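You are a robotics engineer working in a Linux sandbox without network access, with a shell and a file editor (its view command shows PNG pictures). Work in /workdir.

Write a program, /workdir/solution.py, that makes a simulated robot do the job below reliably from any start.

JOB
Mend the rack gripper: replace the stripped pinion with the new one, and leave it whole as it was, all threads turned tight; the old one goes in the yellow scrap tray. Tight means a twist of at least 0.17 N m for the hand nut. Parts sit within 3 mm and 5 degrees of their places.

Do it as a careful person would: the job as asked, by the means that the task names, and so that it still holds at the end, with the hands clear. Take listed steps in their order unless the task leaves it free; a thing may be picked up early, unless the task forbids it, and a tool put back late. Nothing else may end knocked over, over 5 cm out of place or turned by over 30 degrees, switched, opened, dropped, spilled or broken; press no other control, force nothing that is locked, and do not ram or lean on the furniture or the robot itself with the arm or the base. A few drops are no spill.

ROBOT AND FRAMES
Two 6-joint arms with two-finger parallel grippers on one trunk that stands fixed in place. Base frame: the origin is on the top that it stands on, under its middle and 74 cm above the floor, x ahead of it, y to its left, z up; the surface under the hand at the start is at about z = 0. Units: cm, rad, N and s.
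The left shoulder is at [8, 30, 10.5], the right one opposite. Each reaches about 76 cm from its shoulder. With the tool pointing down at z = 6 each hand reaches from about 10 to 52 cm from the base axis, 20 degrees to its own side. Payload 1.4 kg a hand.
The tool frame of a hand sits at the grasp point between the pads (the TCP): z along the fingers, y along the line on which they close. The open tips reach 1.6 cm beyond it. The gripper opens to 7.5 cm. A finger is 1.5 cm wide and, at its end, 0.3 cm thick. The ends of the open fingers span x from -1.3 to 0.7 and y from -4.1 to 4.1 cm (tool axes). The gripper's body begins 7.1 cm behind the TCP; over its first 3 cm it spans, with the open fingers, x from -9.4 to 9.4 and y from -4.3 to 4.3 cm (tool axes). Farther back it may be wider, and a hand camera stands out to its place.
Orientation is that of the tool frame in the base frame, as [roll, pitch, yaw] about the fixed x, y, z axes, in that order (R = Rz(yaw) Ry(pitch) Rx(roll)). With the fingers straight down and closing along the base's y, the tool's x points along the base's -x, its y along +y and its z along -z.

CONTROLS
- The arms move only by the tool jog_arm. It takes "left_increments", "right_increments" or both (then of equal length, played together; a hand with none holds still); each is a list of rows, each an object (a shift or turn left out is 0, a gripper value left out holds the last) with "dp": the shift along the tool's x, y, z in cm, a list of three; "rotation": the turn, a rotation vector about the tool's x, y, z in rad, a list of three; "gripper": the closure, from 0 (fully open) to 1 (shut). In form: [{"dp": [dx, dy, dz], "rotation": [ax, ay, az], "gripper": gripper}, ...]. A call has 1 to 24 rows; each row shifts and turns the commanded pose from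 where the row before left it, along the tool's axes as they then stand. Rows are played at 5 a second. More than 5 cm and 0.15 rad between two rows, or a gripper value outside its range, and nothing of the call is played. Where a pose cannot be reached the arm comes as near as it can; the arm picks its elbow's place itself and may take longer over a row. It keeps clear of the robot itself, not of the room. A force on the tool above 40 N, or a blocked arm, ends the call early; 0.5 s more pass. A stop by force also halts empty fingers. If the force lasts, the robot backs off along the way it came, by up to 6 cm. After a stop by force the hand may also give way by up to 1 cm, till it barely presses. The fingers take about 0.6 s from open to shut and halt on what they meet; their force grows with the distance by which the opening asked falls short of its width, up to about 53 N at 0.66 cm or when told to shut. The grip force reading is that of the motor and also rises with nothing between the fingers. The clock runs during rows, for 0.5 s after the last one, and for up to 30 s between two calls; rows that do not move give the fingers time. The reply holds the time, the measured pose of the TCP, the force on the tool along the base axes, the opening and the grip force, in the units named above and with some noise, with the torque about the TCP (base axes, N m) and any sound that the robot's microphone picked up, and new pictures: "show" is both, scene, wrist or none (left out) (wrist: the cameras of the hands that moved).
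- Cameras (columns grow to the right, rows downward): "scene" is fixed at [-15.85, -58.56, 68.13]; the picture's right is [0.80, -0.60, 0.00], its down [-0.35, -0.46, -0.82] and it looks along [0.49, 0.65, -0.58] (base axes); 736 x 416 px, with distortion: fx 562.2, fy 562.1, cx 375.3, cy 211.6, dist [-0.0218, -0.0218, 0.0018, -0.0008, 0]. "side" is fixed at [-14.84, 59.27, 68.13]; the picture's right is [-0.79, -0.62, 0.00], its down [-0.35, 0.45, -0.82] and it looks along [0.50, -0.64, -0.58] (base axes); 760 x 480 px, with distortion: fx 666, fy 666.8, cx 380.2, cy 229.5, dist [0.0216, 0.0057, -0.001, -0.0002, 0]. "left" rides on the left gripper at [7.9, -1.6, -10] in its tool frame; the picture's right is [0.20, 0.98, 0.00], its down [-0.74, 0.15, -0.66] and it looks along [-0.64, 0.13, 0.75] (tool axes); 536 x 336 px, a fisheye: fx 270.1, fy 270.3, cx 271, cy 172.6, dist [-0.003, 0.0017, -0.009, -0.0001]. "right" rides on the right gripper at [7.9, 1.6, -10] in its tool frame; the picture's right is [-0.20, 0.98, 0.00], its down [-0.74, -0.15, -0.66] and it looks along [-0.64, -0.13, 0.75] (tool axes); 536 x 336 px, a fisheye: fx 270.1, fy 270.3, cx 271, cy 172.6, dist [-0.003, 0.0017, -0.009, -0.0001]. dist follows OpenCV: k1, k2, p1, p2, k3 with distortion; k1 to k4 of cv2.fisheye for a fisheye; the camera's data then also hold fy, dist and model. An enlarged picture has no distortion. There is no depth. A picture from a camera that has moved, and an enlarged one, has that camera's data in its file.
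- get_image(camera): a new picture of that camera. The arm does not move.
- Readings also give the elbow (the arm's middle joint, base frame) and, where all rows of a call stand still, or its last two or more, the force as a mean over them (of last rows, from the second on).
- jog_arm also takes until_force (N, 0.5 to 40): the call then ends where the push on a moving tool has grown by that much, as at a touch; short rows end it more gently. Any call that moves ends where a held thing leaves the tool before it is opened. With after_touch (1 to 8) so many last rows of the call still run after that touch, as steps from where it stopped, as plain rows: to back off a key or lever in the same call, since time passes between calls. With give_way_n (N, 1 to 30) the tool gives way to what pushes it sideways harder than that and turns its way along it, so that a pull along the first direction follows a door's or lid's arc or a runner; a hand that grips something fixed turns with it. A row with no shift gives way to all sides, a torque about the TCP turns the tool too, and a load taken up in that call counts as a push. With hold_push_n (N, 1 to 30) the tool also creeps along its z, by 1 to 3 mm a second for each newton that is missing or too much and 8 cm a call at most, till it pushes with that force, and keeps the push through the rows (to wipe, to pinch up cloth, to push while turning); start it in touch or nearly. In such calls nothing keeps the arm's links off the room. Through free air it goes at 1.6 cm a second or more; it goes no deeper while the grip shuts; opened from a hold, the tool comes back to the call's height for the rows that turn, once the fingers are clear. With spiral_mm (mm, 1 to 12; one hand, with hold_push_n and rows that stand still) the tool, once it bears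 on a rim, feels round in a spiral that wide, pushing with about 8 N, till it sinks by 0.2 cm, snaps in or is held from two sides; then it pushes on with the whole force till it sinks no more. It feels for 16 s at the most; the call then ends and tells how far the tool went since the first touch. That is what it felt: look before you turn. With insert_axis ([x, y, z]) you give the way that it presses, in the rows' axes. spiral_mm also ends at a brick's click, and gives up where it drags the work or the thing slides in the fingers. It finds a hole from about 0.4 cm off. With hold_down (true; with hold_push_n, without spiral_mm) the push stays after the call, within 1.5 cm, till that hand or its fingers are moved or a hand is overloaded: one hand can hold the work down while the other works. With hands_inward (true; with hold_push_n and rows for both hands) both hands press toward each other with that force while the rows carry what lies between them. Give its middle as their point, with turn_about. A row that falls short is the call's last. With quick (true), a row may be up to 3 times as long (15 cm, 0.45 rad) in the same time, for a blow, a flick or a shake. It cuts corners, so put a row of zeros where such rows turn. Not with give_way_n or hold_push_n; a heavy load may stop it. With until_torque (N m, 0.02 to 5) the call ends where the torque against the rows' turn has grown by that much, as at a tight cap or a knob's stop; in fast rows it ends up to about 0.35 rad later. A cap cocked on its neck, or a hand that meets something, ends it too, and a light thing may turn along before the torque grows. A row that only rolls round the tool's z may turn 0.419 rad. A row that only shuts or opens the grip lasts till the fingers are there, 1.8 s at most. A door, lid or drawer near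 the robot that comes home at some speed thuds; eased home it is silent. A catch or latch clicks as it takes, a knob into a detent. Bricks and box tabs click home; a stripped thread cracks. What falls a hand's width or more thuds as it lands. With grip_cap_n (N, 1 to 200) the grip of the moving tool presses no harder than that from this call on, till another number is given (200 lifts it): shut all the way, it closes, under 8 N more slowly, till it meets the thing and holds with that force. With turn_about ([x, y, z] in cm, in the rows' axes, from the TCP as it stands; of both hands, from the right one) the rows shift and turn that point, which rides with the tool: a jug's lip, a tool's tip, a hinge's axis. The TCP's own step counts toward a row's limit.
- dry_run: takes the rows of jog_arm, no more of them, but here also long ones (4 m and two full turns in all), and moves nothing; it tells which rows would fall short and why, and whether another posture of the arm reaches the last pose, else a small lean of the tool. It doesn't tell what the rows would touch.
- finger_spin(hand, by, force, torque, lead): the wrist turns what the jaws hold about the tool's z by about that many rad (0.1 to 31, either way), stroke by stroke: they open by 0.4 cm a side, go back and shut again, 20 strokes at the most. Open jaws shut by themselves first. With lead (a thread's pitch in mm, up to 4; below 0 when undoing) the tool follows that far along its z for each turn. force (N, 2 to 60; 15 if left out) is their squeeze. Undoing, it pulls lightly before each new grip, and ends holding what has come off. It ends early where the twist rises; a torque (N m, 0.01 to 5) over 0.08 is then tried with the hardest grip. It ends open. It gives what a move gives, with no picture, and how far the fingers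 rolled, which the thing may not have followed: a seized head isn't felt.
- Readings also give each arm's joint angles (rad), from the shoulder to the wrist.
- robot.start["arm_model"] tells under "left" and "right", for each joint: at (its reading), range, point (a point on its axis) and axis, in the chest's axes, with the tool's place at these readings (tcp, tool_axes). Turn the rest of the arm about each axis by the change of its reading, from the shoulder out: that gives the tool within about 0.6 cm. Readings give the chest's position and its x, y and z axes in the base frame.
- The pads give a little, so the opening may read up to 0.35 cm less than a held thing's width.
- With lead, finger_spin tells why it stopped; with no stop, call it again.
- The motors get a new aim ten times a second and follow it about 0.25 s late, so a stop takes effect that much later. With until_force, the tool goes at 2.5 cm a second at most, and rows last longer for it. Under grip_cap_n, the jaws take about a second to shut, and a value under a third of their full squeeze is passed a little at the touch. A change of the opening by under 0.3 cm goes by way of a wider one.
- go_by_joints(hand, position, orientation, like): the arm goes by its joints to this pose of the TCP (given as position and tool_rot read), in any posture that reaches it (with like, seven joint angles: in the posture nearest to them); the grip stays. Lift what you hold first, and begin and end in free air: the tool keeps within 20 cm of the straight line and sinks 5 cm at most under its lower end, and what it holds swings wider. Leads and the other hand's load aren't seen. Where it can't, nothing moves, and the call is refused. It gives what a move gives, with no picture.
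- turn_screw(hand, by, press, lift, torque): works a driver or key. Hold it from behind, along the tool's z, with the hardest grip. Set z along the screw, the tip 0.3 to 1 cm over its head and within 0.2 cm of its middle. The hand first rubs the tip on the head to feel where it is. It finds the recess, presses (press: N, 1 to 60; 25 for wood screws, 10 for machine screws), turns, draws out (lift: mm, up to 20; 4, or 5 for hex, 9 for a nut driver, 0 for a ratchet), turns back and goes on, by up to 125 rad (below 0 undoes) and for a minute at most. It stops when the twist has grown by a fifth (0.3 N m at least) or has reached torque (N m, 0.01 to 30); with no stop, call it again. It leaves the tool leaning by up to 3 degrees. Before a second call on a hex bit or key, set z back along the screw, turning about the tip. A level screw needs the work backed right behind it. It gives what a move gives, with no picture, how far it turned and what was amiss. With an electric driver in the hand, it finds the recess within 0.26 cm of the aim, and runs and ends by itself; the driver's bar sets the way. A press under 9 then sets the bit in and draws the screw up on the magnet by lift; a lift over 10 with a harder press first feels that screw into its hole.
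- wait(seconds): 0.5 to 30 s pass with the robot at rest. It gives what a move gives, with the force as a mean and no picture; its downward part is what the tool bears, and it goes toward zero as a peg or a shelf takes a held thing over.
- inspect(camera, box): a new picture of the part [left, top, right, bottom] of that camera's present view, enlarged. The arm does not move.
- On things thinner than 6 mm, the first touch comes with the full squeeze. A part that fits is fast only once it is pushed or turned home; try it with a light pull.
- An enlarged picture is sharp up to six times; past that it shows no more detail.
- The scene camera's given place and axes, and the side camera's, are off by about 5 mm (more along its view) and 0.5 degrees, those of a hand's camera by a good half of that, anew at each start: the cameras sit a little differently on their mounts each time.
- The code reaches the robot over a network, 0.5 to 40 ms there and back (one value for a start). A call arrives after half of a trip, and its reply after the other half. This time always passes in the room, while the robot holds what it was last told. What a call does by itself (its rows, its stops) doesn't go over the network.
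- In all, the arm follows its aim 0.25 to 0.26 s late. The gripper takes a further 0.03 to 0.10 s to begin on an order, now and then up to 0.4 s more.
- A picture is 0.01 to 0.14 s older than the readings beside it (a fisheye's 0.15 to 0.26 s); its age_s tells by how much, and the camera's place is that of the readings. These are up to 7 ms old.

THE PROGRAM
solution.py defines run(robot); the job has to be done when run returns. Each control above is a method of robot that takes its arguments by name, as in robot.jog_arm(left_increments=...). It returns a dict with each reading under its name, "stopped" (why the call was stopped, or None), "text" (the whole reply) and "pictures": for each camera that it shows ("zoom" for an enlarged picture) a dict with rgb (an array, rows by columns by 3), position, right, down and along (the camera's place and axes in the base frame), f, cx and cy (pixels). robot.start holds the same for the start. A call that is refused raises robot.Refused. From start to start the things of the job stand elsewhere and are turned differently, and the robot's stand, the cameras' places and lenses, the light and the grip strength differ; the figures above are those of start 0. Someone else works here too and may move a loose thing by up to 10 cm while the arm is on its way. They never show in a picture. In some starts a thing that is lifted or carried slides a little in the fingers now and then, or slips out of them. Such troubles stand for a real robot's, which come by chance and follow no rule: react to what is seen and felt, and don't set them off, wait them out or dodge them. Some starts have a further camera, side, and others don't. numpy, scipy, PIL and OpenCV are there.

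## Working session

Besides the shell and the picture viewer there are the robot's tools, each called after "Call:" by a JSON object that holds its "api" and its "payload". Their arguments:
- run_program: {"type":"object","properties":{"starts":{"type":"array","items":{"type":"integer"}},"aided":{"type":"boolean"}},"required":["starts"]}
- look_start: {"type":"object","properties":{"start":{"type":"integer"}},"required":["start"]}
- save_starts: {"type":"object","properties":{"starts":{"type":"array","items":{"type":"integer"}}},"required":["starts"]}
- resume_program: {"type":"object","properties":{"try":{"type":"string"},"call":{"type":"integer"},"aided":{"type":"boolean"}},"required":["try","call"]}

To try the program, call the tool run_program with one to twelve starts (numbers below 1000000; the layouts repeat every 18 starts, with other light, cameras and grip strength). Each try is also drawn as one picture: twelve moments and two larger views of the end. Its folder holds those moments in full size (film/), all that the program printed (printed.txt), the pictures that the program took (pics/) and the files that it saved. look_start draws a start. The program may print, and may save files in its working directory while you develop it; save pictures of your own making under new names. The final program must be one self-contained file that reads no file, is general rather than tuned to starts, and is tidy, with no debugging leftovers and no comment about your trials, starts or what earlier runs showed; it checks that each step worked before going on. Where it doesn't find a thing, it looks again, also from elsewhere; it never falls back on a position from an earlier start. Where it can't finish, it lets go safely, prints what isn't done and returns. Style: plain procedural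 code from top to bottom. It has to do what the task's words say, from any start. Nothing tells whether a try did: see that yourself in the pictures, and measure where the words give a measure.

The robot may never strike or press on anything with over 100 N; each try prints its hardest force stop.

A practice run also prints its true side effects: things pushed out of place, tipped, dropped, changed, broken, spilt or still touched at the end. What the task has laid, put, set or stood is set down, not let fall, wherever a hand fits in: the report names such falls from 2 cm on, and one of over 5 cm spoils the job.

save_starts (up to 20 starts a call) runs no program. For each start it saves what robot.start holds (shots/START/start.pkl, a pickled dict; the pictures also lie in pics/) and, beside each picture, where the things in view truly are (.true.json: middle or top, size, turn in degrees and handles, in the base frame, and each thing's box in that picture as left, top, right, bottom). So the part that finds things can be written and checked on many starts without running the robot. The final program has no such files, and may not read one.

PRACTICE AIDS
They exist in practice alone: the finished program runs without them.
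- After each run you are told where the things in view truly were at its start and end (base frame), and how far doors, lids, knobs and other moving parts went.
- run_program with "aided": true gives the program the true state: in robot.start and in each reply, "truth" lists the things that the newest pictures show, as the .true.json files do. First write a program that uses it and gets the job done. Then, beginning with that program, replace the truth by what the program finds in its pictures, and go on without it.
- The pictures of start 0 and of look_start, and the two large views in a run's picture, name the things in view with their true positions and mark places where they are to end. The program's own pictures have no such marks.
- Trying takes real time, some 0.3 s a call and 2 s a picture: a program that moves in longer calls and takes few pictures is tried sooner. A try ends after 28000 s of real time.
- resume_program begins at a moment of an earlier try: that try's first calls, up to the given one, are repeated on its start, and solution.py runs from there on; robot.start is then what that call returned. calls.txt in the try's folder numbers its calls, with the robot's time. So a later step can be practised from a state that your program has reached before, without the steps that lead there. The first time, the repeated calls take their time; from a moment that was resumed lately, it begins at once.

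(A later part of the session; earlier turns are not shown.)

Call:
{"api": "run_program", "payload": {"starts": [0,3,7,11,17,2,4,6,8,10,12,14], "aided": true}}

```text
start 0: the program ran to its end; ended at 870 s after 437 calls; force stops 0; side effects: none; picture: runs/024_start0/film.png
truly, at the start (base frame, cm): finger rack middle [29.7, 6.8, 7.0], turned -90.0 degrees; finger rack middle [28.3, 3.2, 7.0], turned 90.0 degrees; new pinion middle [31.1, 22.9, 1.2], turned -179.0 degrees; gear cover middle [29.0, 5.0, 5.6], turned -90.0 degrees; hand nut middle [25.7, 5.0, 6.6], turned -90.0 degrees; hand nut middle [32.3, 5.0, 6.6], turned -90.0 degrees; stripped pinion middle [29.0, 5.0, 5.3], turned -90.0 degrees; yellow scrap tray top [40.2, -21.9, 0.4], turned -51.0 degrees; scrap tray middle [40.2, -21.9, 1.5], turned -51.0 degrees; leaflet middle [49.6, 12.3, 13.3], turned -92.0 degrees; gripper housing middle [29.0, 5.0, 3.6], turned -90.0 degrees; parts bin middle [62.0, -47.0, 6.3], turned -94.0 degrees; steel parts dish middle [63.0, 55.0, 2.1], turned -90.0 degrees
truly, at the end (base frame, cm): finger rack middle [29.7, 6.8, 7.0], turned -90.0 degrees; finger rack middle [28.3, 3.1, 7.0], turned 90.0 degrees; new pinion middle [29.0, 5.0, 5.3], turned -141.0 degrees; gear cover middle [29.0, 5.0, 5.6], turned -90.0 degrees; hand nut middle [25.7, 5.0, 6.6], turned 141.0 degrees; hand nut middle [32.3, 4.9, 6.6], turned -69.0 degrees; stripped pinion middle [40.2, -21.9, 1.6], turned -92.0 degrees; yellow scrap tray top [40.2, -21.9, 0.4], turned -51.0 degrees; scrap tray middle [40.2, -21.9, 1.5], turned -51.0 degrees; gripper housing middle [29.0, 4.9, 3.6], turned -90.0 degrees; leaflet middle [49.6, 12.3, 13.3], turned -92.0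 degrees; parts bin middle [62.0, -47.0, 6.3], turned -94.0 degrees
no side camera
Trouble: the cover slipped out of the fingers
Trouble: the cover slipped out of the fingers
Done.

start 3: the program ran to its end; ended at 982 s after 493 calls; force stops 0; side effects: none; picture: runs/024_start3/film.png
truly, at the start (base frame, cm): finger rack middle [24.7, 1.8, 7.0], turned -90.0 degrees; finger rack middle [23.3, -1.8, 7.0], turned 90.0 degrees; new pinion middle [0.7, 19.0, 1.2], turned 170.0 degrees; gear cover middle [24.0, 0.0, 5.6], turned -90.0 degrees; hand nut middle [20.7, 0.0, 6.6], turned -90.0 degrees; hand nut middle [27.3, 0.0, 6.6], turned -90.0 degrees; stripped pinion middle [24.0, 0.0, 5.3], turned -90.0 degrees; yellow scrap tray top [18.4, -20.3, 0.4], turned -79.0 degrees; scrap tray middle [18.4, -20.3, 1.5], turned -79.0 degrees; leaflet middle [46.1, -11.8, 13.3], turned -90.0 degrees; steel parts dish middle [58.0, 50.0, 2.1], turned -90.0 degrees; gripper housing middle [24.0, 0.0, 3.6], turned -90.0 degrees; parts bin middle [57.0, -52.0, 6.3], turned -94.0 degrees
truly, at the end (base frame, cm): finger rack middle [24.8, 1.9, 7.0], turned -91.0 degrees; finger rack middle [23.4, -1.7, 7.0], turned 90.0 degrees; new pinion middle [24.1, 0.1, 5.3], turned 143.0 degrees; gear cover middle [24.0, 0.0, 5.6], turned -90.0 degrees; hand nut middle [20.8, 0.0, 6.6], turned 22.0 degrees; hand nut middle [27.4, 0.0, 6.6], turned 48.0 degrees; stripped pinion middle [18.8, -20.6, 1.6], turned -116.0 degrees; yellow scrap tray top [18.4, -20.3, 0.4], turned -79.0 degrees; scrap tray middle [18.4, -20.3, 1.5], turned -79.0 degrees; leaflet middle [46.1, -11.8, 13.3], turned -90.0 degrees; gripper housing middle [24.1, 0.0, 3.6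], turned -90.0 degrees; parts bin middle [57.0, -52.0, 6.3], turned -94.0 degrees; steel parts dish middle [58.0, 50.0, 2.1], turned -90.0 degrees
no side camera
Trouble: the cover slipped out of the fingers
Trouble: the cover slipped out of the fingers
Trouble: the cover slipped out of the fingers
Done.

start 7: the program ran to its end; ended at 851 s after 409 calls; force stops 0; side effects: none; picture: runs/024_start7/film.png
truly, at the start (base frame, cm): finger rack middle [29.7, 6.8, 7.0], turned -90.0 degrees; finger rack middle [28.3, 3.2, 7.0], turned 90.0 degrees; new pinion middle [29.7, 20.4, 1.2], turned -108.0 degrees; gear cover middle [29.0, 5.0, 5.6], turned -90.0 degrees; hand nut middle [25.7, 5.0, 6.6], turned -90.0 degrees; hand nut middle [32.3, 5.0, 6.6], turned -90.0 degrees; stripped pinion middle [29.0, 5.0, 5.3], turned -90.0 degrees; yellow scrap tray top [31.3, -25.7, 0.4], turned -109.0 degrees; leaflet middle [48.1, 12.3, 13.3], turned -90.0 degrees; scrap tray middle [31.3, -25.7, 1.5], turned -109.0 degrees; gripper housing middle [29.0, 5.0, 3.6], turned -90.0 degrees; parts bin middle [62.0, -47.0, 6.3], turned -94.0 degrees; steel parts dish middle [63.0, 55.0, 2.1], turned -90.0 degrees
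truly, at the end (base frame, cm): finger rack middle [29.7, 6.8, 7.0], turned -90.0 degrees; finger rack middle [28.3, 3.2, 7.0], turned 90.0 degrees; new pinion middle [29.0, 5.0, 5.3], turned -65.0 degrees; gear cover middle [29.1, 5.0, 5.6], turned -90.0 degrees; hand nut middle [25.7, 5.0, 6.6], turned -107.0 degrees; hand nut middle [32.3, 5.0, 6.6], turned -127.0 degrees; stripped pinion middle [31.8, -26.1, 1.6], turned -92.0 degrees; yellow scrap tray top [31.3, -25.7, 0.4], turned -109.0 degrees; scrap tray middle [31.3, -25.7, 1.5], turned -109.0 degrees; gripper housing middle [29.0, 5.0, 3.6], turned -90.0 degrees; leaflet middle [48.1, 12.3, 13.3], turned -90.0 degrees; parts bin middle [62.0, -47.0, 6.3], turned -94.0 degrees
no side camera
Trouble: the cover slipped out of the fingers
Trouble: the cover slipped out of the fingers
Trouble: the cover slipped out of the fingers
Done.

start 11: the program ran to its end; ended at 902 s after 473 calls; force stops 0; side effects: none; picture: runs/024_start11/film.png
truly, at the start (base frame, cm): finger rack middle [29.7, 11.8, 7.0], turned -90.0 degrees; finger rack middle [28.3, 8.2, 7.0], turned 90.0 degrees; new pinion middle [28.7, -4.9, 1.2], turned -47.0 degrees; gear cover middle [29.0, 10.0, 5.6], turned -90.0 degrees; hand nut middle [25.7, 10.0, 6.6], turned -90.0 degrees; hand nut middle [32.3, 10.0, 6.6], turned -90.0 degrees; stripped pinion middle [29.0, 10.0, 5.3], turned -90.0 degrees; yellow scrap tray top [32.1, -17.1, 0.4], turned -56.0 degrees; leaflet middle [51.1, 23.1, 13.3], turned -97.0 degrees; scrap tray middle [32.1, -17.1, 1.5], turned -56.0 degrees; gripper housing middle [29.0, 10.0, 3.6], turned -90.0 degrees; parts bin middle [62.0, -42.0, 6.3], turned -94.0 degrees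; steel parts dish middle [63.0, 60.0, 2.1], turned -90.0 degrees
truly, at the end (base frame, cm): finger rack middle [29.7, 11.9, 7.0], turned -90.0 degrees; finger rack middle [28.3, 8.2, 7.0], turned 90.0 degrees; new pinion middle [29.0, 10.0, 5.3], turned -64.0 degrees; gear cover middle [29.1, 10.1, 5.6], turned 90.0 degrees; hand nut middle [25.7, 10.0, 6.6], turned -49.0 degrees; hand nut middle [32.3, 10.0, 6.6], turned -77.0 degrees; stripped pinion middle [31.8, -16.4, 1.6], turned -116.0 degrees; yellow scrap tray top [32.2, -17.1, 0.4], turned -56.0 degrees; scrap tray middle [32.2, -17.1, 1.5], turned -56.0 degrees; gripper housing middle [29.0, 10.0, 3.6], turned -90.0 degrees; leaflet middle [51.1, 23.1, 13.3], turned -97.0 degrees; parts bin middle [62.0, -42.0, 6.3], turned -94.0 degrees
Trouble: the cover slipped out of the fingers
Trouble: the cover slipped out of the fingers
Done.

start 17: the program ran to its end; ended at 1875 s after 726 calls; force stops 0; side effects: none; picture: runs/024_start17/film.png
truly, at the start (base frame, cm): finger rack middle [24.7, 11.8, 7.0], turned -90.0 degrees; finger rack middle [23.3, 8.2, 7.0], turned 90.0 degrees; new pinion middle [8.9, 0.6, 1.2], turned -100.0 degrees; gear cover middle [24.0, 10.0, 5.6], turned -90.0 degrees; hand nut middle [20.7, 10.0, 6.6], turned -90.0 degrees; hand nut middle [27.3, 10.0, 6.6], turned -90.0 degrees; stripped pinion middle [24.0, 10.0, 5.3], turned -90.0 degrees; yellow scrap tray top [20.9, -12.0, 0.4], turned -125.0 degrees; parts bin middle [57.0, -42.0, 6.3], turned -94.0 degrees; gripper housing middle [24.0, 10.0, 3.6], turned -90.0 degrees; scrap tray middle [20.9, -12.0, 1.5], turned -125.0 degrees; leaflet middle [51.2, 1.6, 13.3], turned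 -75.0 degrees; steel parts dish middle [58.0, 60.0, 2.1], turned -90.0 degrees
truly, at the end (base frame, cm): finger rack middle [24.7, 11.9, 7.0], turned -90.0 degrees; finger rack middle [23.3, 8.2, 7.0], turned 90.0 degrees; new pinion middle [24.0, 10.1, 5.3], turned -139.0 degrees; gear cover middle [24.1, 10.1, 5.6], turned -90.0 degrees; hand nut middle [20.7, 10.0, 6.6], turned 93.0 degrees; hand nut middle [27.3, 10.0, 6.6], turned 52.0 degrees; stripped pinion middle [21.0, -12.6, 1.6], turned -75.0 degrees; yellow scrap tray top [20.9, -12.0, 0.4], turned -125.0 degrees; gripper housing middle [24.0, 10.0, 3.6], turned -90.0 degrees; scrap tray middle [20.9, -12.0, 1.5], turned -125.0 degrees; parts bin middle [57.0, -42.0, 6.3], turned -94.0 degrees; leaflet middle [51.2, 1.6, 13.3], turned -75.0 degrees
Trouble: the cover slipped out of the fingers
Trouble: the fingers have no proper hold of the cover
Trouble: the fingers met something on their way down to the cover
Trouble: the left arm did not get there: out of reach
Trouble: the cover slipped out of the fingers
Done.

start 2: the program ran to its end; ended at 8028 s after 3794 calls; force stops 0; side effects: none; picture: runs/024_start2/film.png
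truly, at the start (base frame, cm): finger rack middle [29.7, 6.8, 7.0], turned -90.0 degrees; finger rack middle [28.3, 3.2, 7.0], turned 90.0 degrees; new pinion middle [18.5, 20.0, 1.2], turned -143.0 degrees; gear cover middle [29.0, 5.0, 5.6], turned -90.0 degrees; hand nut middle [25.7, 5.0, 6.6], turned -90.0 degrees; hand nut middle [32.3, 5.0, 6.6], turned -90.0 degrees; stripped pinion middle [29.0, 5.0, 5.3], turned -90.0 degrees; yellow scrap tray top [16.7, -17.2, 0.4], turned -67.0 degrees; gripper housing middle [29.0, 5.0, 3.6], turned -90.0 degrees; scrap tray middle [16.7, -17.2, 1.5], turned -67.0 degrees; parts bin middle [62.0, -47.0, 6.3], turned -94.0 degrees; leaflet middle [51.1, -1.7, 13.3], turned -93.0 degrees; steel parts dish middle [63.0, 55.0, 2.1], turned -90.0 degrees
truly, at the end (base frame, cm): finger rack middle [30.0, 6.6, 7.0], turned -92.0 degrees; finger rack middle [28.5, 3.0, 7.0], turned 88.0 degrees; new pinion middle [29.3, 4.8, 5.3], turned -38.0 degrees; gear cover middle [31.3, 17.2, 2.8], turned -172.0 degrees; hand nut middle [19.8, 4.8, 0.7], turned 85.0 degrees; hand nut middle [19.6, -0.8, 0.7], turned -124.0 degrees; stripped pinion middle [17.2, -16.9, 1.6], turned -83.0 degrees; yellow scrap tray top [16.7, -17.2, 0.4], turned -67.0 degrees; scrap tray middle [16.7, -17.2, 1.5], turned -67.0 degrees; gripper housing middle [29.3, 4.7, 3.6], turned -92.0 degrees; leaflet middle [51.3, -1.8, 13.3], turned -93.0 degrees; parts bin middle [62.0, -47.0, 6.3], turned -94.0 degrees
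Trouble: the cover slipped out of the fingers
Trouble: the fingers met something on their way down to the cover
Trouble: the cover slipped out of the fingers
Trouble: the cover is nowhere to be seen
Trouble: the cover is nowhere to be seen
Trouble: the cover is nowhere to be seen
Trouble: the cover is nowhere to be seen
Trouble: the cover is nowhere to be seen
Trouble: the cover is nowhere to be seen
Trouble: the cover is nowhere to be seen
Trouble: the cover is nowhere to be seen
Trouble: the cover is nowhere to be seen
Trouble: the cover is nowhere to be seen
Trouble: the cover is nowhere to be seen
Trouble: the cover is nowhere to be seen
Trouble: the cover is nowhere to be seen
Trouble: the cover is nowhere to be seen
Trouble: the cover is nowhere to be seen
Trouble: the cover is nowhere to be seen
Trouble: the cover is nowhere to be seen
Trouble: the cover is nowhere to be seen
Trouble: the cover is nowhere to be seen
Not done: fit the cover, screw on the far nut, screw on the near nut, leave the racks as they were

start 4: the program ran to its end; ended at 824 s after 429 calls; force stops 0; side effects: none; picture: runs/024_start4/film.png
truly, at the start (base frame, cm): finger rack middle [29.7, 6.8, 7.0], turned -90.0 degrees; finger rack middle [28.3, 3.2, 7.0], turned 90.0 degrees; new pinion middle [33.2, 19.6, 1.2], turned -124.0 degrees; gear cover middle [29.0, 5.0, 5.6], turned -90.0 degrees; hand nut middle [25.7, 5.0, 6.6], turned -90.0 degrees; hand nut middle [32.3, 5.0, 6.6], turned -90.0 degrees; stripped pinion middle [29.0, 5.0, 5.3], turned -90.0 degrees; yellow scrap tray top [21.6, -21.1, 0.4], turned -100.0 degrees; scrap tray middle [21.6, -21.1, 1.5], turned -100.0 degrees; gripper housing middle [29.0, 5.0, 3.6], turned -90.0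 degrees; parts bin middle [62.0, -47.0, 6.3], turned -94.0 degrees; leaflet middle [55.9, -0.2, 13.3], turned -96.0 degrees; steel parts dish middle [63.0, 55.0, 2.1], turned -90.0 degrees
truly, at the end (base frame, cm): finger rack middle [29.7, 7.0, 7.0], turned -90.0 degrees; finger rack middle [28.3, 3.2, 7.0], turned 90.0 degrees; new pinion middle [29.0, 5.0, 5.3], turned -165.0 degrees; gear cover middle [29.1, 5.1, 5.6], turned -90.0 degrees; hand nut middle [25.7, 5.0, 6.6], turned -90.0 degrees; hand nut middle [32.3, 5.0, 6.6], turned -158.0 degrees; stripped pinion middle [22.0, -22.3, 1.6], turned -90.0 degrees; yellow scrap tray top [21.6, -21.1, 0.4], turned -100.0 degrees; scrap tray middle [21.6, -21.1, 1.5], turned -100.0 degrees; gripper housing middle [29.0, 5.0, 3.6], turned -90.0 degrees; parts bin middle [62.0, -47.0, 6.3], turned -94.0 degrees; leaflet middle [55.9, -0.2, 13.3], turned -96.0 degrees
Trouble: the cover slipped out of the fingers
Trouble: the cover slipped out of the fingers
Trouble: the cover slipped out of the fingers
Trouble: the cover slipped out of the fingers
Done.

start 6: the program ran to its end; ended at 722 s after 363 calls; force stops 0; side effects: none; picture: runs/024_start6/film.png
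truly, at the start (base frame, cm): finger rack middle [29.7, 16.8, 7.0], turned -90.0 degrees; finger rack middle [28.3, 13.2, 7.0], turned 90.0 degrees; new pinion middle [26.7, 33.3, 1.2], turned 23.0 degrees; gear cover middle [29.0, 15.0, 5.6], turned -90.0 degrees; hand nut middle [25.7, 15.0, 6.6], turned -90.0 degrees; hand nut middle [32.3, 15.0, 6.6], turned -90.0 degrees; stripped pinion middle [29.0, 15.0, 5.3], turned -90.0 degrees; yellow scrap tray top [16.8, -7.8, 0.4], turned -120.0 degrees; gripper housing middle [29.0, 15.0, 3.6], turned -90.0 degrees; parts bin middle [62.0, -37.0, 6.3], turned -94.0 degrees; leaflet middle [60.2, 6.6, 13.3], turned -87.0 degrees; scrap tray middle [16.8, -7.8, 1.5], turned -120.0 degrees; steel parts dish middle [63.0, 65.0, 2.1], turned -90.0 degrees
truly, at the end (base frame, cm): finger rack middle [29.7, 16.8, 7.0], turned -90.0 degrees; finger rack middle [28.3, 13.2, 7.0], turned 90.0 degrees; new pinion middle [29.0, 15.0, 5.3], turned 38.0 degrees; gear cover middle [29.1, 15.1, 5.6], turned 90.0 degrees; hand nut middle [25.7, 15.0, 6.6], turned 101.0 degrees; hand nut middle [32.3, 15.0, 6.6], turned -105.0 degrees; stripped pinion middle [17.1, -7.7, 1.6], turned -90.0 degrees; yellow scrap tray top [16.8, -7.8, 0.4], turned -120.0 degrees; gripper housing middle [29.0, 15.0, 3.6], turned -90.0 degrees; scrap tray middle [16.8, -7.8, 1.5], turned -120.0 degrees; parts bin middle [62.0, -37.0, 6.3], turned -94.0 degrees; leaflet middle [60.2, 6.6, 13.3], turned -87.0 degrees
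Trouble: the cover slipped out of the fingers
Trouble: the cover slipped out of the fingers
Done.

start 8: the program ran to its end; ended at 754 s after 388 calls; force stops 0; side effects: none; picture: runs/024_start8/film.png
truly, at the start (base frame, cm): finger rack middle [29.7, 6.8, 7.0], turned -90.0 degrees; finger rack middle [28.3, 3.2, 7.0], turned 90.0 degrees; new pinion middle [29.6, 24.4, 1.2], turned -21.0 degrees; gear cover middle [29.0, 5.0, 5.6], turned -90.0 degrees; hand nut middle [25.7, 5.0, 6.6], turned -90.0 degrees; hand nut middle [32.3, 5.0, 6.6], turned -90.0 degrees; stripped pinion middle [29.0, 5.0, 5.3], turned -90.0 degrees; yellow scrap tray top [27.7, -24.8, 0.4], turned -82.0 degrees; scrap tray middle [27.7, -24.8, 1.5], turned -82.0 degrees; gripper housing middle [29.0, 5.0, 3.6], turned -90.0 degrees; leaflet middle [54.1, -3.9, 13.3], turned -85.0 degrees; parts bin middle [62.0, -47.0, 6.3], turned -94.0 degrees; steel parts dish middle [63.0, 55.0, 2.1], turned -90.0 degrees
truly, at the end (base frame, cm): finger rack middle [29.8, 6.8, 7.0], turned -90.0 degrees; finger rack middle [28.3, 3.2, 7.0], turned 90.0 degrees; new pinion middle [29.1, 5.0, 5.3], turned 13.0 degrees; gear cover middle [29.1, 5.0, 5.6], turned 90.0 degrees; hand nut middle [25.8, 5.0, 6.6], turned -109.0 degrees; hand nut middle [32.4, 5.0, 6.6], turned -125.0 degrees; stripped pinion middle [28.2, -24.9, 1.6], turned -91.0 degrees; yellow scrap tray top [27.7, -24.8, 0.4], turned -82.0 degrees; scrap tray middle [27.7, -24.8, 1.5], turned -82.0 degrees; gripper housing middle [29.1, 5.0, 3.6], turned -91.0 degrees; leaflet middle [54.1, -3.9, 13.3], turned -85.0 degrees; parts bin middle [62.0, -47.0, 6.3], turned -94.0 degrees
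Trouble: the cover slipped out of the fingers
Trouble: the cover slipped out of the fingers
Done.

start 10: the program ran to its end; ended at 948 s after 483 calls; force stops 0; side effects: none; picture: runs/024_start10/film.png
truly, at the start (base frame, cm): finger rack middle [29.7, 6.8, 7.0], turned -90.0 degrees; finger rack middle [28.3, 3.2, 7.0], turned 90.0 degrees; new pinion middle [30.2, 21.1, 1.2], turned 64.0 degrees; gear cover middle [29.0, 5.0, 5.6], turned -90.0 degrees; hand nut middle [25.7, 5.0, 6.6], turned -90.0 degrees; hand nut middle [32.3, 5.0, 6.6], turned -90.0 degrees; stripped pinion middle [29.0, 5.0, 5.3], turned -90.0 degrees; yellow scrap tray top [21.6, -21.4, 0.4], turned -82.0 degrees; scrap tray middle [21.6, -21.4, 1.5], turned -82.0 degrees; leaflet middle [50.8, 6.1, 13.3], turned -97.0 degrees; gripper housing middle [29.0, 5.0, 3.6], turned -90.0 degrees; parts bin middle [62.0, -47.0, 6.3], turned -94.0 degrees; steel parts dish middle [63.0, 55.0, 2.1], turned -90.0 degrees
truly, at the end (base frame, cm): finger rack middle [29.7, 6.9, 7.0], turned -90.0 degrees; finger rack middle [28.3, 3.3, 7.0], turned 90.0 degrees; new pinion middle [29.1, 5.1, 5.3], turned 115.0 degrees; gear cover middle [29.0, 5.1, 5.6], turned -90.0 degrees; hand nut middle [25.7, 5.0, 6.6], turned 11.0 degrees; hand nut middle [32.3, 5.0, 6.6], turned -125.0 degrees; stripped pinion middle [21.3, -20.6, 1.6], turned -92.0 degrees; yellow scrap tray top [21.6, -21.4, 0.4], turned -82.0 degrees; scrap tray middle [21.6, -21.4, 1.5], turned -82.0 degrees; gripper housing middle [29.0, 5.0, 3.6], turned -90.0 degrees; leaflet middle [50.8, 6.1, 13.3], turned -97.0 degrees; parts bin middle [62.0, -47.0, 6.3], turned -94.0 degrees
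no side camera
Trouble: the near nut slipped out of the fingers
Trouble: the cover slipped out of the fingers
Trouble: the cover slipped out of the fingers
Trouble: the fingers met something on their way down to the far nut
Trouble: the fingers met something on their way down to the far nut
Done.

start 12: the program ran to its end; ended at 773 s after 397 calls; force stops 0; side effects: none; picture: runs/024_start12/film.png
truly, at the start (base frame, cm): finger rack middle [29.7, 6.8, 7.0], turned -90.0 degrees; finger rack middle [28.3, 3.2, 7.0], turned 90.0 degrees; new pinion middle [39.1, 16.2, 1.2], turned 125.0 degrees; gear cover middle [29.0, 5.0, 5.6], turned -90.0 degrees; hand nut middle [25.7, 5.0, 6.6], turned -90.0 degrees; hand nut middle [32.3, 5.0, 6.6], turned -90.0 degrees; stripped pinion middle [29.0, 5.0, 5.3], turned -90.0 degrees; yellow scrap tray top [26.2, -14.4, 0.4], turned -65.0 degrees; scrap tray middle [26.2, -14.4, 1.5], turned -65.0 degrees; leaflet middle [57.4, 13.3, 13.3], turned -79.0 degrees; gripper housing middle [29.0, 5.0, 3.6], turned -90.0 degrees; parts bin middle [62.0, -47.0, 6.3], turned -94.0 degrees; steel parts dish middle [63.0, 55.0, 2.1], turned -90.0 degrees
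truly, at the end (base frame, cm): finger rack middle [29.7, 6.9, 7.0], turned -90.0 degrees; finger rack middle [28.3, 3.2, 7.0], turned 90.0 degrees; new pinion middle [29.0, 5.0, 5.3], turned 146.0 degrees; gear cover middle [29.1, 5.0, 5.6], turned -90.0 degrees; hand nut middle [25.7, 5.0, 6.6], turned 89.0 degrees; hand nut middle [32.3, 5.0, 6.6], turned -132.0 degrees; stripped pinion middle [26.8, -15.3, 1.6], turned -93.0 degrees; yellow scrap tray top [26.2, -14.4, 0.4], turned -65.0 degrees; scrap tray middle [26.2, -14.4, 1.5], turned -65.0 degrees; gripper housing middle [29.0, 5.0, 3.6], turned -90.0 degrees; leaflet middle [57.4, 13.3, 13.3], turned -79.0 degrees; parts bin middle [62.0, -47.0, 6.3], turned -94.0 degrees
Trouble: the cover slipped out of the fingers
Trouble: the cover slipped out of the fingers
Done.

start 14: the program ran to its end; ended at 650 s after 428 calls; force stops 0; side effects: none; picture: runs/024_start14/film.png
truly, at the start (base frame, cm): finger rack middle [29.7, 11.8, 7.0], turned -90.0 degrees; finger rack middle [28.3, 8.2, 7.0], turned 90.0 degrees; new pinion middle [13.8, 10.0, 1.2], turned 110.0 degrees; gear cover middle [29.0, 10.0, 5.6], turned -90.0 degrees; hand nut middle [25.7, 10.0, 6.6], turned -90.0 degrees; hand nut middle [32.3, 10.0, 6.6], turned -90.0 degrees; stripped pinion middle [29.0, 10.0, 5.3], turned -90.0 degrees; yellow scrap tray top [24.0, -15.8, 0.4], turned -126.0 degrees; leaflet middle [48.2, 15.8, 13.3], turned -84.0 degrees; gripper housing middle [29.0, 10.0, 3.6], turned -90.0 degrees; scrap tray middle [24.0, -15.8, 1.5], turned -126.0 degrees; parts bin middle [62.0, -42.0, 6.3], turned -94.0 degrees
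truly, at the end (base frame, cm): finger rack middle [29.7, 11.8, 7.0], turned -90.0 degrees; finger rack middle [28.3, 8.2, 7.0], turned 90.0 degrees; new pinion middle [29.0, 10.1, 5.3], turned 167.0 degrees; gear cover middle [30.2, 19.8, 1.2], turned -70.0 degrees; hand nut middle [19.6, 3.4, 0.7], turned -22.0 degrees; hand nut middle [18.1, 16.2, 0.7], turned -127.0 degrees; stripped pinion middle [23.7, -15.7, 1.6], turned -115.0 degrees; yellow scrap tray top [24.0, -15.8, 0.4], turned -126.0 degrees; scrap tray middle [24.0, -15.8, 1.5], turned -126.0 degrees; gripper housing middle [29.0, 10.0, 3.6], turned -90.0 degrees; leaflet middle [48.2, 15.8, 13.3], turned -84.0 degrees; parts bin middle [62.0, -42.0, 6.3], turned -94.0 degrees
Trouble: the cover slipped out of the fingers
Trouble: the cover slipped out of the fingers
Trouble: neither hand can get at the cover
Trouble: neither hand can get at the cover
Trouble: neither hand can get at the cover
Trouble: neither hand can get at the cover
Trouble: neither hand can get at the cover
Trouble: neither hand can get at the cover
Trouble: neither hand can get at the cover
Trouble: neither hand can get at the cover
Trouble: neither hand can get at the cover
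Not done: fit the cover, screw on the far nut, screw on the near nut, leave the racks as they were
```

```bash
cd /workdir; for s in 3 7 4 10 17 2 14; do echo == $s; grep -E "INJECTED|!!!!!|pick_up.*cover" runs/024_start$s/log.txt | sed -E 's/\| nuts.*\| cover/| cover/; s/\| old.*//' | cut -c1-150 | head -14; done
```

```text
== 3
108   255 pick_up right cover -3 True
120   277 INJECTED drop of cover share 0.38 [17.53, 6.96, 13.14]
120   277 !!!!! the cover slipped out of the fingers | cover [13.9, 4.2, 1.4] y-98 t12 
124   278 pick_up right cover 0.4 False
134   314 !!!!! the cover slipped out of the fingers | cover [29.8, -36.7, 0.5] y-35 t1 
139   317 pick_up right cover 0.4 True
262   516 pick_up right cover 0.4 True
273   536 INJECTED drop of cover share 0.68 [21.79, 3.27, 13.89]
273   536 !!!!! the cover slipped out of the fingers | cover [18.4, 10.9, 1.0] y-59 t12 
282   551 pick_up right cover 0 False
309   620 pick_up right cover 0.4 True
== 7
112   278 pick_up left cover -3 True
122   298 INJECTED drop of cover share 0.50 [19.91, 12.12, 13.42]
122   298 !!!!! the cover slipped out of the fingers | cover [21.2, 11.1, 3.0] y-90 t38 
137   307 pick_up left cover 0.4 True
140   346 pick_up left cover 0.4 False
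159   381 pick_up left cover 0.4 True
238   492 pick_up left cover 0.4 True
249   512 INJECTED drop of cover share 0.98 [28.84, 5.13, 13.03]
249   512 !!!!! the cover slipped out of the fingers | cover [15.9, 4.7, 1.2] y-53 t169 
268   521 pick_up left cover 0.4 False
277   567 !!!!! the cover slipped out of the fingers | cover [16.0, 13.6, 0.4] y-72 t180 
282   570 pick_up left cover 0.4 True
== 4
114   260 pick_up left cover -3 True
124   280 INJECTED drop of cover share 0.15 [23.76, 5.1, 13.27]
124   280 !!!!! the cover slipped out of the fingers | cover [29.0, 5.6, 7.2] y-89 t39 
147   292 pick_up left cover 0.4 False
174   356 pick_up left cover 0.4 True
257   478 pick_up left cover 0.4 True
268   498 INJECTED drop of cover share 0.80 [28.24, 4.88, 13.13]
268   498 !!!!! the cover slipped out of the fingers | cover [18.9, 6.8, 1.7] y-90 t0 
273   499 pick_up left cover 0.4 False
282   519 !!!!! the cover slipped out of the fingers | cover [23.6, 21.5, 0.4] y-90 t0 
288   524 pick_up left cover 0.4 True
297   539 !!!!! the cover slipped out of the fingers | cover [23.5, 21.7, 0.4] y-90 t0 
302   540 pick_up left cover 0.4 True
== 10
 51   136 !!!!! the near nut slipped out of the fingers | cover [29.0, 5.0, 5.6] y-90 t0 
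123   280 pick_up left cover -3 True
135   303 INJECTED drop of cover share 0.21 [24.22, 6.21, 13.54]
135   303 !!!!! the cover slipped out of the fingers | cover [28.9, 5.7, 7.2] y-89 t38 
152   311 pick_up left cover 0.4 False
179   383 pick_up left cover 0.4 True
261   507 pick_up left cover 0.4 True
272   527 INJECTED drop of cover share 0.85 [29.23, 4.27, 13.04]
272   527 !!!!! the cover slipped out of the fingers | cover [20.1, 8.3, 1.0] y-90 t7 
276   529 pick_up left cover 0.4 False
298   563 pick_up left cover 0.4 True
345   627 !!!!! the fingers met something on their way down to the far nut | cover [29.0, 5.1, 5.6] y-90 t0 
356   644 !!!!! the fingers met something on their way down to the far nut | cover [29.0, 5.1, 5.6] y-90 t0 
== 17
109   249 pick_up left cover -3 True
121   270 INJECTED drop of cover share 0.29 [27.11, 18.3, 13.03]
121   270 !!!!! the cover slipped out of the fingers | cover [26.0, 13.2, 7.5] y-85 t48 
189   452 pick_up right cover 0.4 False
204   516 !!!!! the fingers have no proper hold of the cover | cover [25.9, 13.4, 7.7] y-89 t53 
278   830 pick_up right cover 0 False
293   878 !!!!! the fingers met something on their way down to the cover | cover [25.8, 13.3, 7.5] y-83 t47 
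366  1190 pick_up right cover 0 False
391  1262 pick_up left cover 0.4 True
494  1434 !!!!! the left arm did not get there: out of reach | cover [25.6, 25.9, 0.4] y-39 t0 
567  1531 pick_up left cover 0.4 True
578  1550 INJECTED drop of cover share 0.37 [26.06, 17.52, 13.25]
578  1550 !!!!! the cover slipped out of the fingers | cover [26.5, 22.8, 0.9] y-55 t6 
593  1561 pick_up left cover 0.4 True
== 2
115   260 pick_up left cover -3 True
125   280 INJECTED drop of cover share 0.49 [32.79, 15.31, 13.68]
125   280 !!!!! the cover slipped out of the fingers | cover [37.4, 13.3, 1.0] y-87 t8 
132   281 pick_up left cover -3 False
138   296 !!!!! the fingers met something on their way down to the cover | cover [37.4, 13.3, 1.0] y-87 t8 
161   309 pick_up left cover 0.4 False
181   364 pick_up left cover 0.4 True
345   599 pick_up left cover 0.4 True
356   619 INJECTED drop of cover share 0.57 [30.81, 8.69, 13.05]
356   619 !!!!! the cover slipped out of the fingers | cover [31.3, 17.2, 2.8] y-172 t90 
543  1013 !!!!! the cover is nowhere to be seen | cover [31.3, 17.2, 2.8] y-172 t90 
725  1364 !!!!! the cover is nowhere to be seen | cover [31.3, 17.2, 2.8] y-172 t90 
906  1766 !!!!! the cover is nowhere to be seen | cover [31.3, 17.2, 2.8] y-172 t90 
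1085  2149 !!!!! the cover is nowhere to be seen | cover [31.3, 17.2, 2.8] y-172 t90 
== 14
111   257 pick_up left cover -3 True
123   281 INJECTED drop of cover share 0.25 [28.97, 17.88, 13.18]
123   281 !!!!! the cover slipped out of the fingers | cover [29.3, 12.0, 6.7] y-90 t26 
146   292 pick_up left cover 0.4 False
170   359 pick_up left cover 0.4 True
253   477 pick_up left cover 0.4 True
263   486 pick_up left cover 0.4 True
272   508 INJECTED drop of cover share 0.67 [30.07, 14.88, 13.08]
272   508 !!!!! the cover slipped out of the fingers | cover [30.2, 19.8, 1.2] y-70 t11 
288   521 !!!!! neither hand can get at the cover | cover [30.2, 19.8, 1.2] y-70 t11 
302   533 !!!!! neither hand can get at the cover | cover [30.2, 19.8, 1.2] y-70 t11 
310   535 !!!!! neither hand can get at the cover | cover [30.2, 19.8, 1.2] y-70 t11 
324   550 !!!!! neither hand can get at the cover | cover [30.2, 19.8, 1.2] y-70 t11 
332   553 pick_up left cover -3 False
```

```bash
cd /workdir; grep -n -B7 -A12 "near nut slipped" runs/024_start10/log.txt | cut -c1-230; grep -B6 -A1 "way down to the far nut" runs/024_start10/log.txt | cut -c1-230
```

```text
47- 44   116     glide left [24.65  4.24  8.95] y70.8 t180.0 err [-0.26 -0.01 -0.63  0.21  0.36 -0.58] F[-0.8, 0.0, -6.6] Mz-0.02 o2.38 g46.6
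48- 45   121     stroke err [ 0.04 -0.02 -0.    0.   -0.01  0.01] F[1.3, -0.2, 1.5] Mz0.05 o3.58 g0.0 [25.7, 5.0, 7.2] y-110 t0; [32.3, 5.0, 6.6] y-90 t0
49- 46   124     stroke err [-0.25 -0.2   0.03 -0.58  0.54 -0.26] F[0.3, 0.0, 0.5] Mz0.04 o2.31 g53.5 [25.7, 5.0, 7.4] y129 t2; [32.3, 5.0, 6.6] y-90 t0
50- 47   125     glide left [24.65  4.24  8.95] y70.8 t180.0 err [-0.27 -0.04 -0.14 -0.23  0.57  0.02] F[0.2, 0.8, -1.3] Mz-0.04 o2.31 g53.0
51- 48   126     glide left [24.65  4.24  9.5 ] y70.8 t180.0 err [-0.3   0.04 -0.28  0.09  0.67  0.24] F[-0.6, -0.3, -0.9] Mz-0.02 o2.31 g53.9
52- 49   128     glide left [24.65  4.24 10.  ] y70.8 t180.0 err [-0.31  0.06 -0.29  0.14  0.77  0.24] F[0.5, -0.2, -2.3] Mz-0.02 o2.31 g53.3
53- 51   136 STOPPED stopped in row 10 (left hand): the held thing left the tool; the commanded pose is now the measured one
54: 51   136 !!!!! the near nut slipped out of the fingers | nuts [19.3, 5.2, 0.7] y-67 t0; [32.3, 5.0, 6.6] y-90 t0 | cover [29.0, 5.0, 5.6] y-90 t0 | old [29.0, 5.0, 5.3] y-90 t0 | new [30.2, 21.1, 1.2] y64 t0
55- 51   136 ===== trouble real 312
56- 53   140     glide left [18.43  4.36 13.  ] y-134.4 t179.0 err [ 0.01  0.38 -0.13  0.28  0.11  0.01] F[0.9, 0.2, -1.3] Mz0.03 o2.32 g0.1
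57- 55   140   sight scene near nut True q0.85 c0.85 [18.83  4.86 -0.04] y0.0 t0.0 true [19.3, 5.2, 0.7] y-67 t0; [32.3, 5.0, 6.6] y-90 t0
58- 56   140   tray spot -0.4 [21.8 -0.2  0.4] y-0.0 t0.0
59- 56   140 spot near nut [18.4  4.4  0. ] y0.4 t0.0
60- 56   140 pick_up left near nut 0.4 True
61- 58   145     arrive left [18.83  4.86  5.1 ] y-128.6 t180.0 err [ 0.02 -0.4   0.01 -0.25 -0.13 -0.12]
62- 59   145   sight left near nut True q0.85 c0.85 [18.24  4.15  0.13] y-0.0 t0.0 true [19.3, 5.2, 0.7] y-67 t0; [32.3, 5.0, 6.6] y-90 t0
63- 60   147     arrive left [18.24  4.15  3.73] y-128.6 t180.0 err [ 0.02 -0.04  0.05 -0.06  0.08  0.06]
64- 61   147   sight left near nut True q0.88 c0.88 [18.21  4.15  0.19] y-0.0 t0.0 true [19.3, 5.2, 0.7] y-67 t0; [32.3, 5.0, 6.6] y-90 t0
65- 62   149     glide left [18.21  4.15  2.04] y-128.6 t180.0 err [-0.01  0.01 -0.04 -0.1   0.04 -0.05] F[-0.4, 0.0, 0.9] Mz0.05 o3.53 g0.0
66- 64   151     glide left [18.21  4.15  2.84] y-128.6 t180.0 err [-0.02  0.25 -0.35  0.67 -0.16 -0.14] F[-0.2, 0.7, -0.6] Mz-0.04 o2.23 g53.3
338   613 pick_up left far nut 0.4 True
341   621     arrive left [18.54 -0.65  5.4 ] y-127.5 t180.0 err [ 0.08 -0.2   0.32 -0.59 -0.18  0.38]
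342   621   sight left far nut True q0.78 c0.78 [18.72 -0.73  0.21] y129.7 t0.0 true [19.5, 2.8, 0.7] y41 t0; [19.6, 0.4, 0.7] y-96 t0
343   625     arrive left [18.72 -0.73  3.81] y-153.2 t180.0 err [ 0.04 -0.06  0.09 -0.17 -0.06  0.22]
344   625   sight left far nut True q0.82 c0.82 [18.68 -0.74  0.25] y129.7 t0.0 true [19.5, 2.8, 0.7] y41 t0; [19.6, 0.4, 0.7] y-96 t0
345   627     glide left [18.68 -0.74  2.1 ] y-153.2 t180.0 err [ 0.12 -0.06  1.   -0.19 -0.03 -0.18] F[-1.2, -2.6, 10.7] Mz0.05 o3.6 g0.1
345   627 !!!!! the fingers met something on their way down to the far nut | nuts [19.5, 2.8, 0.7] y41 t1; [19.6, 0.4, 0.7] y-96 t0 | cover [29.0, 5.1, 5.6] y-90 t0 | old [21.3, -20.6, 1.6] y-92 t0 | new [29.0, 5.1, 5.3] y115 t0
345   627 ===== trouble real 1470
--
350   632 pick_up left far nut 0.4 True
352   637     arrive left [19.21  0.07  5.1 ] y-128.6 t180.0 err [-0.1  -0.19  0.18 -0.49  0.24  0.07]
353   637   sight left far nut True q0.77 c0.77 [18.75 -0.73  0.17] y-0.0 t0.0 true [19.5, 2.9, 0.7] y40 t0; [19.6, 0.4, 0.7] y-96 t0
354   642     arrive left [18.75 -0.73  3.77] y-154.3 t180.0 err [-0.11  0.02  0.03 -0.09 -0.02  0.31]
355   642   sight left far nut True q0.91 c0.91 [18.69 -0.75  0.26] y-0.0 t0.0 true [19.5, 2.9, 0.7] y40 t0; [19.6, 0.4, 0.7] y-96 t0
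356   644     glide left [18.69 -0.75  2.11] y-154.3 t180.0 err [ 0.05 -0.03  0.99 -0.08 -0.09 -0.21] F[-1.7, -1.8, 9.7] Mz0.02 o3.5 g0.5
356   644 !!!!! the fingers met something on their way down to the far nut | nuts [19.5, 2.9, 0.7] y40 t1; [19.6, 0.4, 0.7] y-96 t0 | cover [29.0, 5.1, 5.6] y-90 t0 | old [21.3, -20.6, 1.6] y-92 t0 | new [29.0, 5.1, 5.3] y115 t0
356   644 ===== trouble real 1499
```

```bash
cd /workdir; grep -E "^(27[2-9]|28[0-9]|33[0-9]|34[0-2]) " runs/024_start14/log.txt | grep -v "THING\|RACKS" | sed -E 's/\| nuts.*//' | cut -c1-190 | head -30; grep -B4 "did not get there" runs/024_start17/log.txt | cut -c1-260; grep -B5 "^134.*!!!!!" runs/024_start3/log.txt | cut -c1-200; grep -B6 "^297.*!!!!!" runs/024_start4/log.txt | cut -c1-200
```

```text
272   508 INJECTED drop of cover share 0.67 [30.07, 14.88, 13.08]
272   508 !!!!! the cover slipped out of the fingers 
272   508 ===== trouble real 1230
277   510   sight scene cover False q0.17 c0.17 [11.2 42.   0. ] y-30.0 t0.0 true [30.2, 19.8, 1.2] y-70 t11
278   510   sight scene cover False q0.05 c0.05 [15.6 52.   0. ] y-20.0 t0.0 true [30.2, 19.8, 1.2] y-70 t11
279   510   sight scene cover False q0.20 c0.08 [-0.4 -2.8  0. ] y-0.0 t0.0 true [30.2, 19.8, 1.2] y-70 t11
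280   510   sight scene cover False q0.26 c0.01 [19.2 57.2  0. ] y50.0 t0.0 true [30.2, 19.8, 1.2] y-70 t11
281   510   sight side cover False q0.46 c0.08 [ 3.6 -1.2  0. ] y80.0 t0.0 true [30.2, 19.8, 1.2] y-70 t11
282   510   sight side cover False q0.22 c0.18 [ 12. -44.   0.] y-0.0 t0.0 true [30.2, 19.8, 1.2] y-70 t11
283   510   sight side cover False q0.13 c0.07 [ -2.8 -48.8   0. ] y20.0 t0.0 true [30.2, 19.8, 1.2] y-70 t11
284   510   sight side cover False q0.24 c0.23 [46.8 -3.6  0. ] y10.0 t0.0 true [30.2, 19.8, 1.2] y-70 t11
285   520     travel left [27.25 16.43 15.5 ] y-32.5 t180.0 err [-0.12 -0.08 -0.06  0.15  0.49 -0.34]
288   521   sight left cover True q0.92 c0.70 [31.06 19.58  0.75] y19.3 t9.8 true [30.2, 19.8, 1.2] y-70 t11
288   521 !!!!! neither hand can get at the cover 
288   521 ===== trouble real 1286
330   553   sight scene cover False q0.05 c0.05 [12.  49.2  0. ] y-20.0 t0.0 true [30.2, 19.8, 1.2] y-70 t11
331   553   sight scene cover False q0.18 c0.07 [-0.4 -2.8  0. ] y-0.0 t0.0 true [30.2, 19.8, 1.2] y-70 t11
332   553     noted True [33.71 18.31  4.88] y17.2 t2.5 off place [ 4.05  8.5  -0.27]
332   553   sight side cover True q0.45 c0.45 [33.71 18.31  4.88] y17.2 t0.0 true [30.2, 19.8, 1.2] y-70 t11
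332   553     noted True [33.71 18.31  0.  ] y17.2 t0.0 off place [ 4.05  8.5  -5.15]
332   553 pick_up left cover -3 False
334   565     arrive left [34.21 18.47  5.43] y17.2 t171.0 err [-0.11  0.31 -0.23  0.51  0.52  0.08]
335   565   bearings q0.83 [-0.01 -0.03  0.21 -0.22 -0.05 -0.18] err [-0.11  0.31 -0.23  0.51  0.52  0.08]
336   565   sight left cover False q0.22 c0.00 [33.71 18.31  0.  ] y17.2 t0.0 true [30.2, 19.8, 1.2] y-70 t11
339   565   sight scene cover False q0.17 c0.15 [11.2 42.8  0. ] y-30.0 t0.0 true [30.2, 19.8, 1.2] y-70 t11
340   565   sight scene cover False q0.04 c0.04 [14.8 52.4  0. ] y-20.0 t0.0 true [30.2, 19.8, 1.2] y-70 t11
341   565   sight scene cover False q0.21 c0.08 [-0.4 -2.8  0. ] y-0.0 t0.0 true [30.2, 19.8, 1.2] y-70 t11
342   565   sight scene cover False q0.02 c0.02 [18.4 57.6  0. ] y-60.0 t0.0 true [30.2, 19.8, 1.2] y-70 t11
491  1430   sight left new pinion True q0.90 c0.90 [8.4  0.95 0.19] y-8.5 t0.0 true [8.9, 0.6, 1.2] y-100 t0
492  1433     arrive left [8.88 0.13 4.96] y-59.9 t162.0 err [ 0.1   0.01  0.12 -0.54 -0.47  0.07]
493  1433   sight left new pinion True q0.94 c0.94 [8.37 1.   0.21] y-8.4 t0.0 true [8.9, 0.6, 1.2] y-100 t0
494  1434 TEXT left hand out of reach, approached as far as the arm can: row 1 (row 1: the arm would meet the robot's body; short by 0.4 cm and 0.0 rad)
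494  1434 !!!!! the left arm did not get there: out of reach | nuts [14.8, 13.2, 0.7] y109 t0; [14.7, 8.0, 0.7] y79 t0 | cover [25.6, 25.9, 0.4] y-39 t0 | old [21.0, -12.6, 1.6] y-75 t0 | new [8.9, 0.6, 1.2] y-100 t0
129   290       best_fit q0.67 [13.52  3.88  1.13] y-9.2 t12.2
129   290   sight right cover True q0.67 c0.65 [13.52  3.88  1.13] y-9.2 t12.2 true [13.9, 4.2, 1.4] y-98 t12
130   299     glide right [14.85  4.    2.99] y170.8 t169.4 err [ 0.03 -0.06  0.03 -0.11 -0.02 -0.03] F[0.4, -0.2, 0.9] Mz0.02 o6.3 g0.0
132   302     glide right [14.85  4.    3.79] y170.8 t169.4 err [ 0.04 -0.36 -0.54 -0.66  0.13 -0.08] F[-0.2, -0.1, -2.3] Mz-0.03 o5.49 g59.1
132   302 spot cover [ 28. -38.   0.] y-1.2 t0.0
134   314 !!!!! the cover slipped out of the fingers | nuts [14.6, -3.3, 0.7] y53 t0; [14.6, 2.0, 0.7] y76 t0 | cover [29.8, -36.7, 0.5] y-35 t1 | old [24.0, 0.0, 5.3] y-83 t0 | new [0.7, 19.0, 1.2] y
291   530   sight left cover True q0.92 c0.92 [23.21 21.42 -0.01] y0.1 t0.0 true [23.6, 21.5, 0.4] y-90 t0
292   532     arrive left [23.21 21.42  3.99] y0.1 t180.0 err [ 0.04 -0.   -0.05  0.15  0.22  0.1 ]
293   532   sight left cover True q0.83 c0.83 [23.2  21.42  0.04] y0.1 t0.0 true [23.6, 21.5, 0.4] y-90 t0
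294   534     glide left [23.2  21.42  1.79] y0.1 t180.0 err [-0.08 -0.06  0.08  0.04  0.05 -0.13] F[-0.4, 0.5, 0.7] Mz-0.02 o6.2 g0.0
296   536     glide left [23.2  21.42  2.59] y0.1 t180.0 err [-0.23  0.01 -0.08  0.15  0.22 -0.12] F[0.0, -0.2, -1.4] Mz-0.05 o5.5 g47.8
297   539 STOPPED stopped in row 8 (left hand): the held thing left the tool; the commanded pose is now the measured one
297   539 !!!!! the cover slipped out of the fingers | nuts [18.3, 5.6, 0.7] y-58 t0; [19.3, 10.3, 0.7] y-133 t0 | cover [23.5, 21.7, 0.4] y-90 t0 | old [22.0, -22.3, 1.6] y-90 t0 | new [29.0, 5.0, 5.
```

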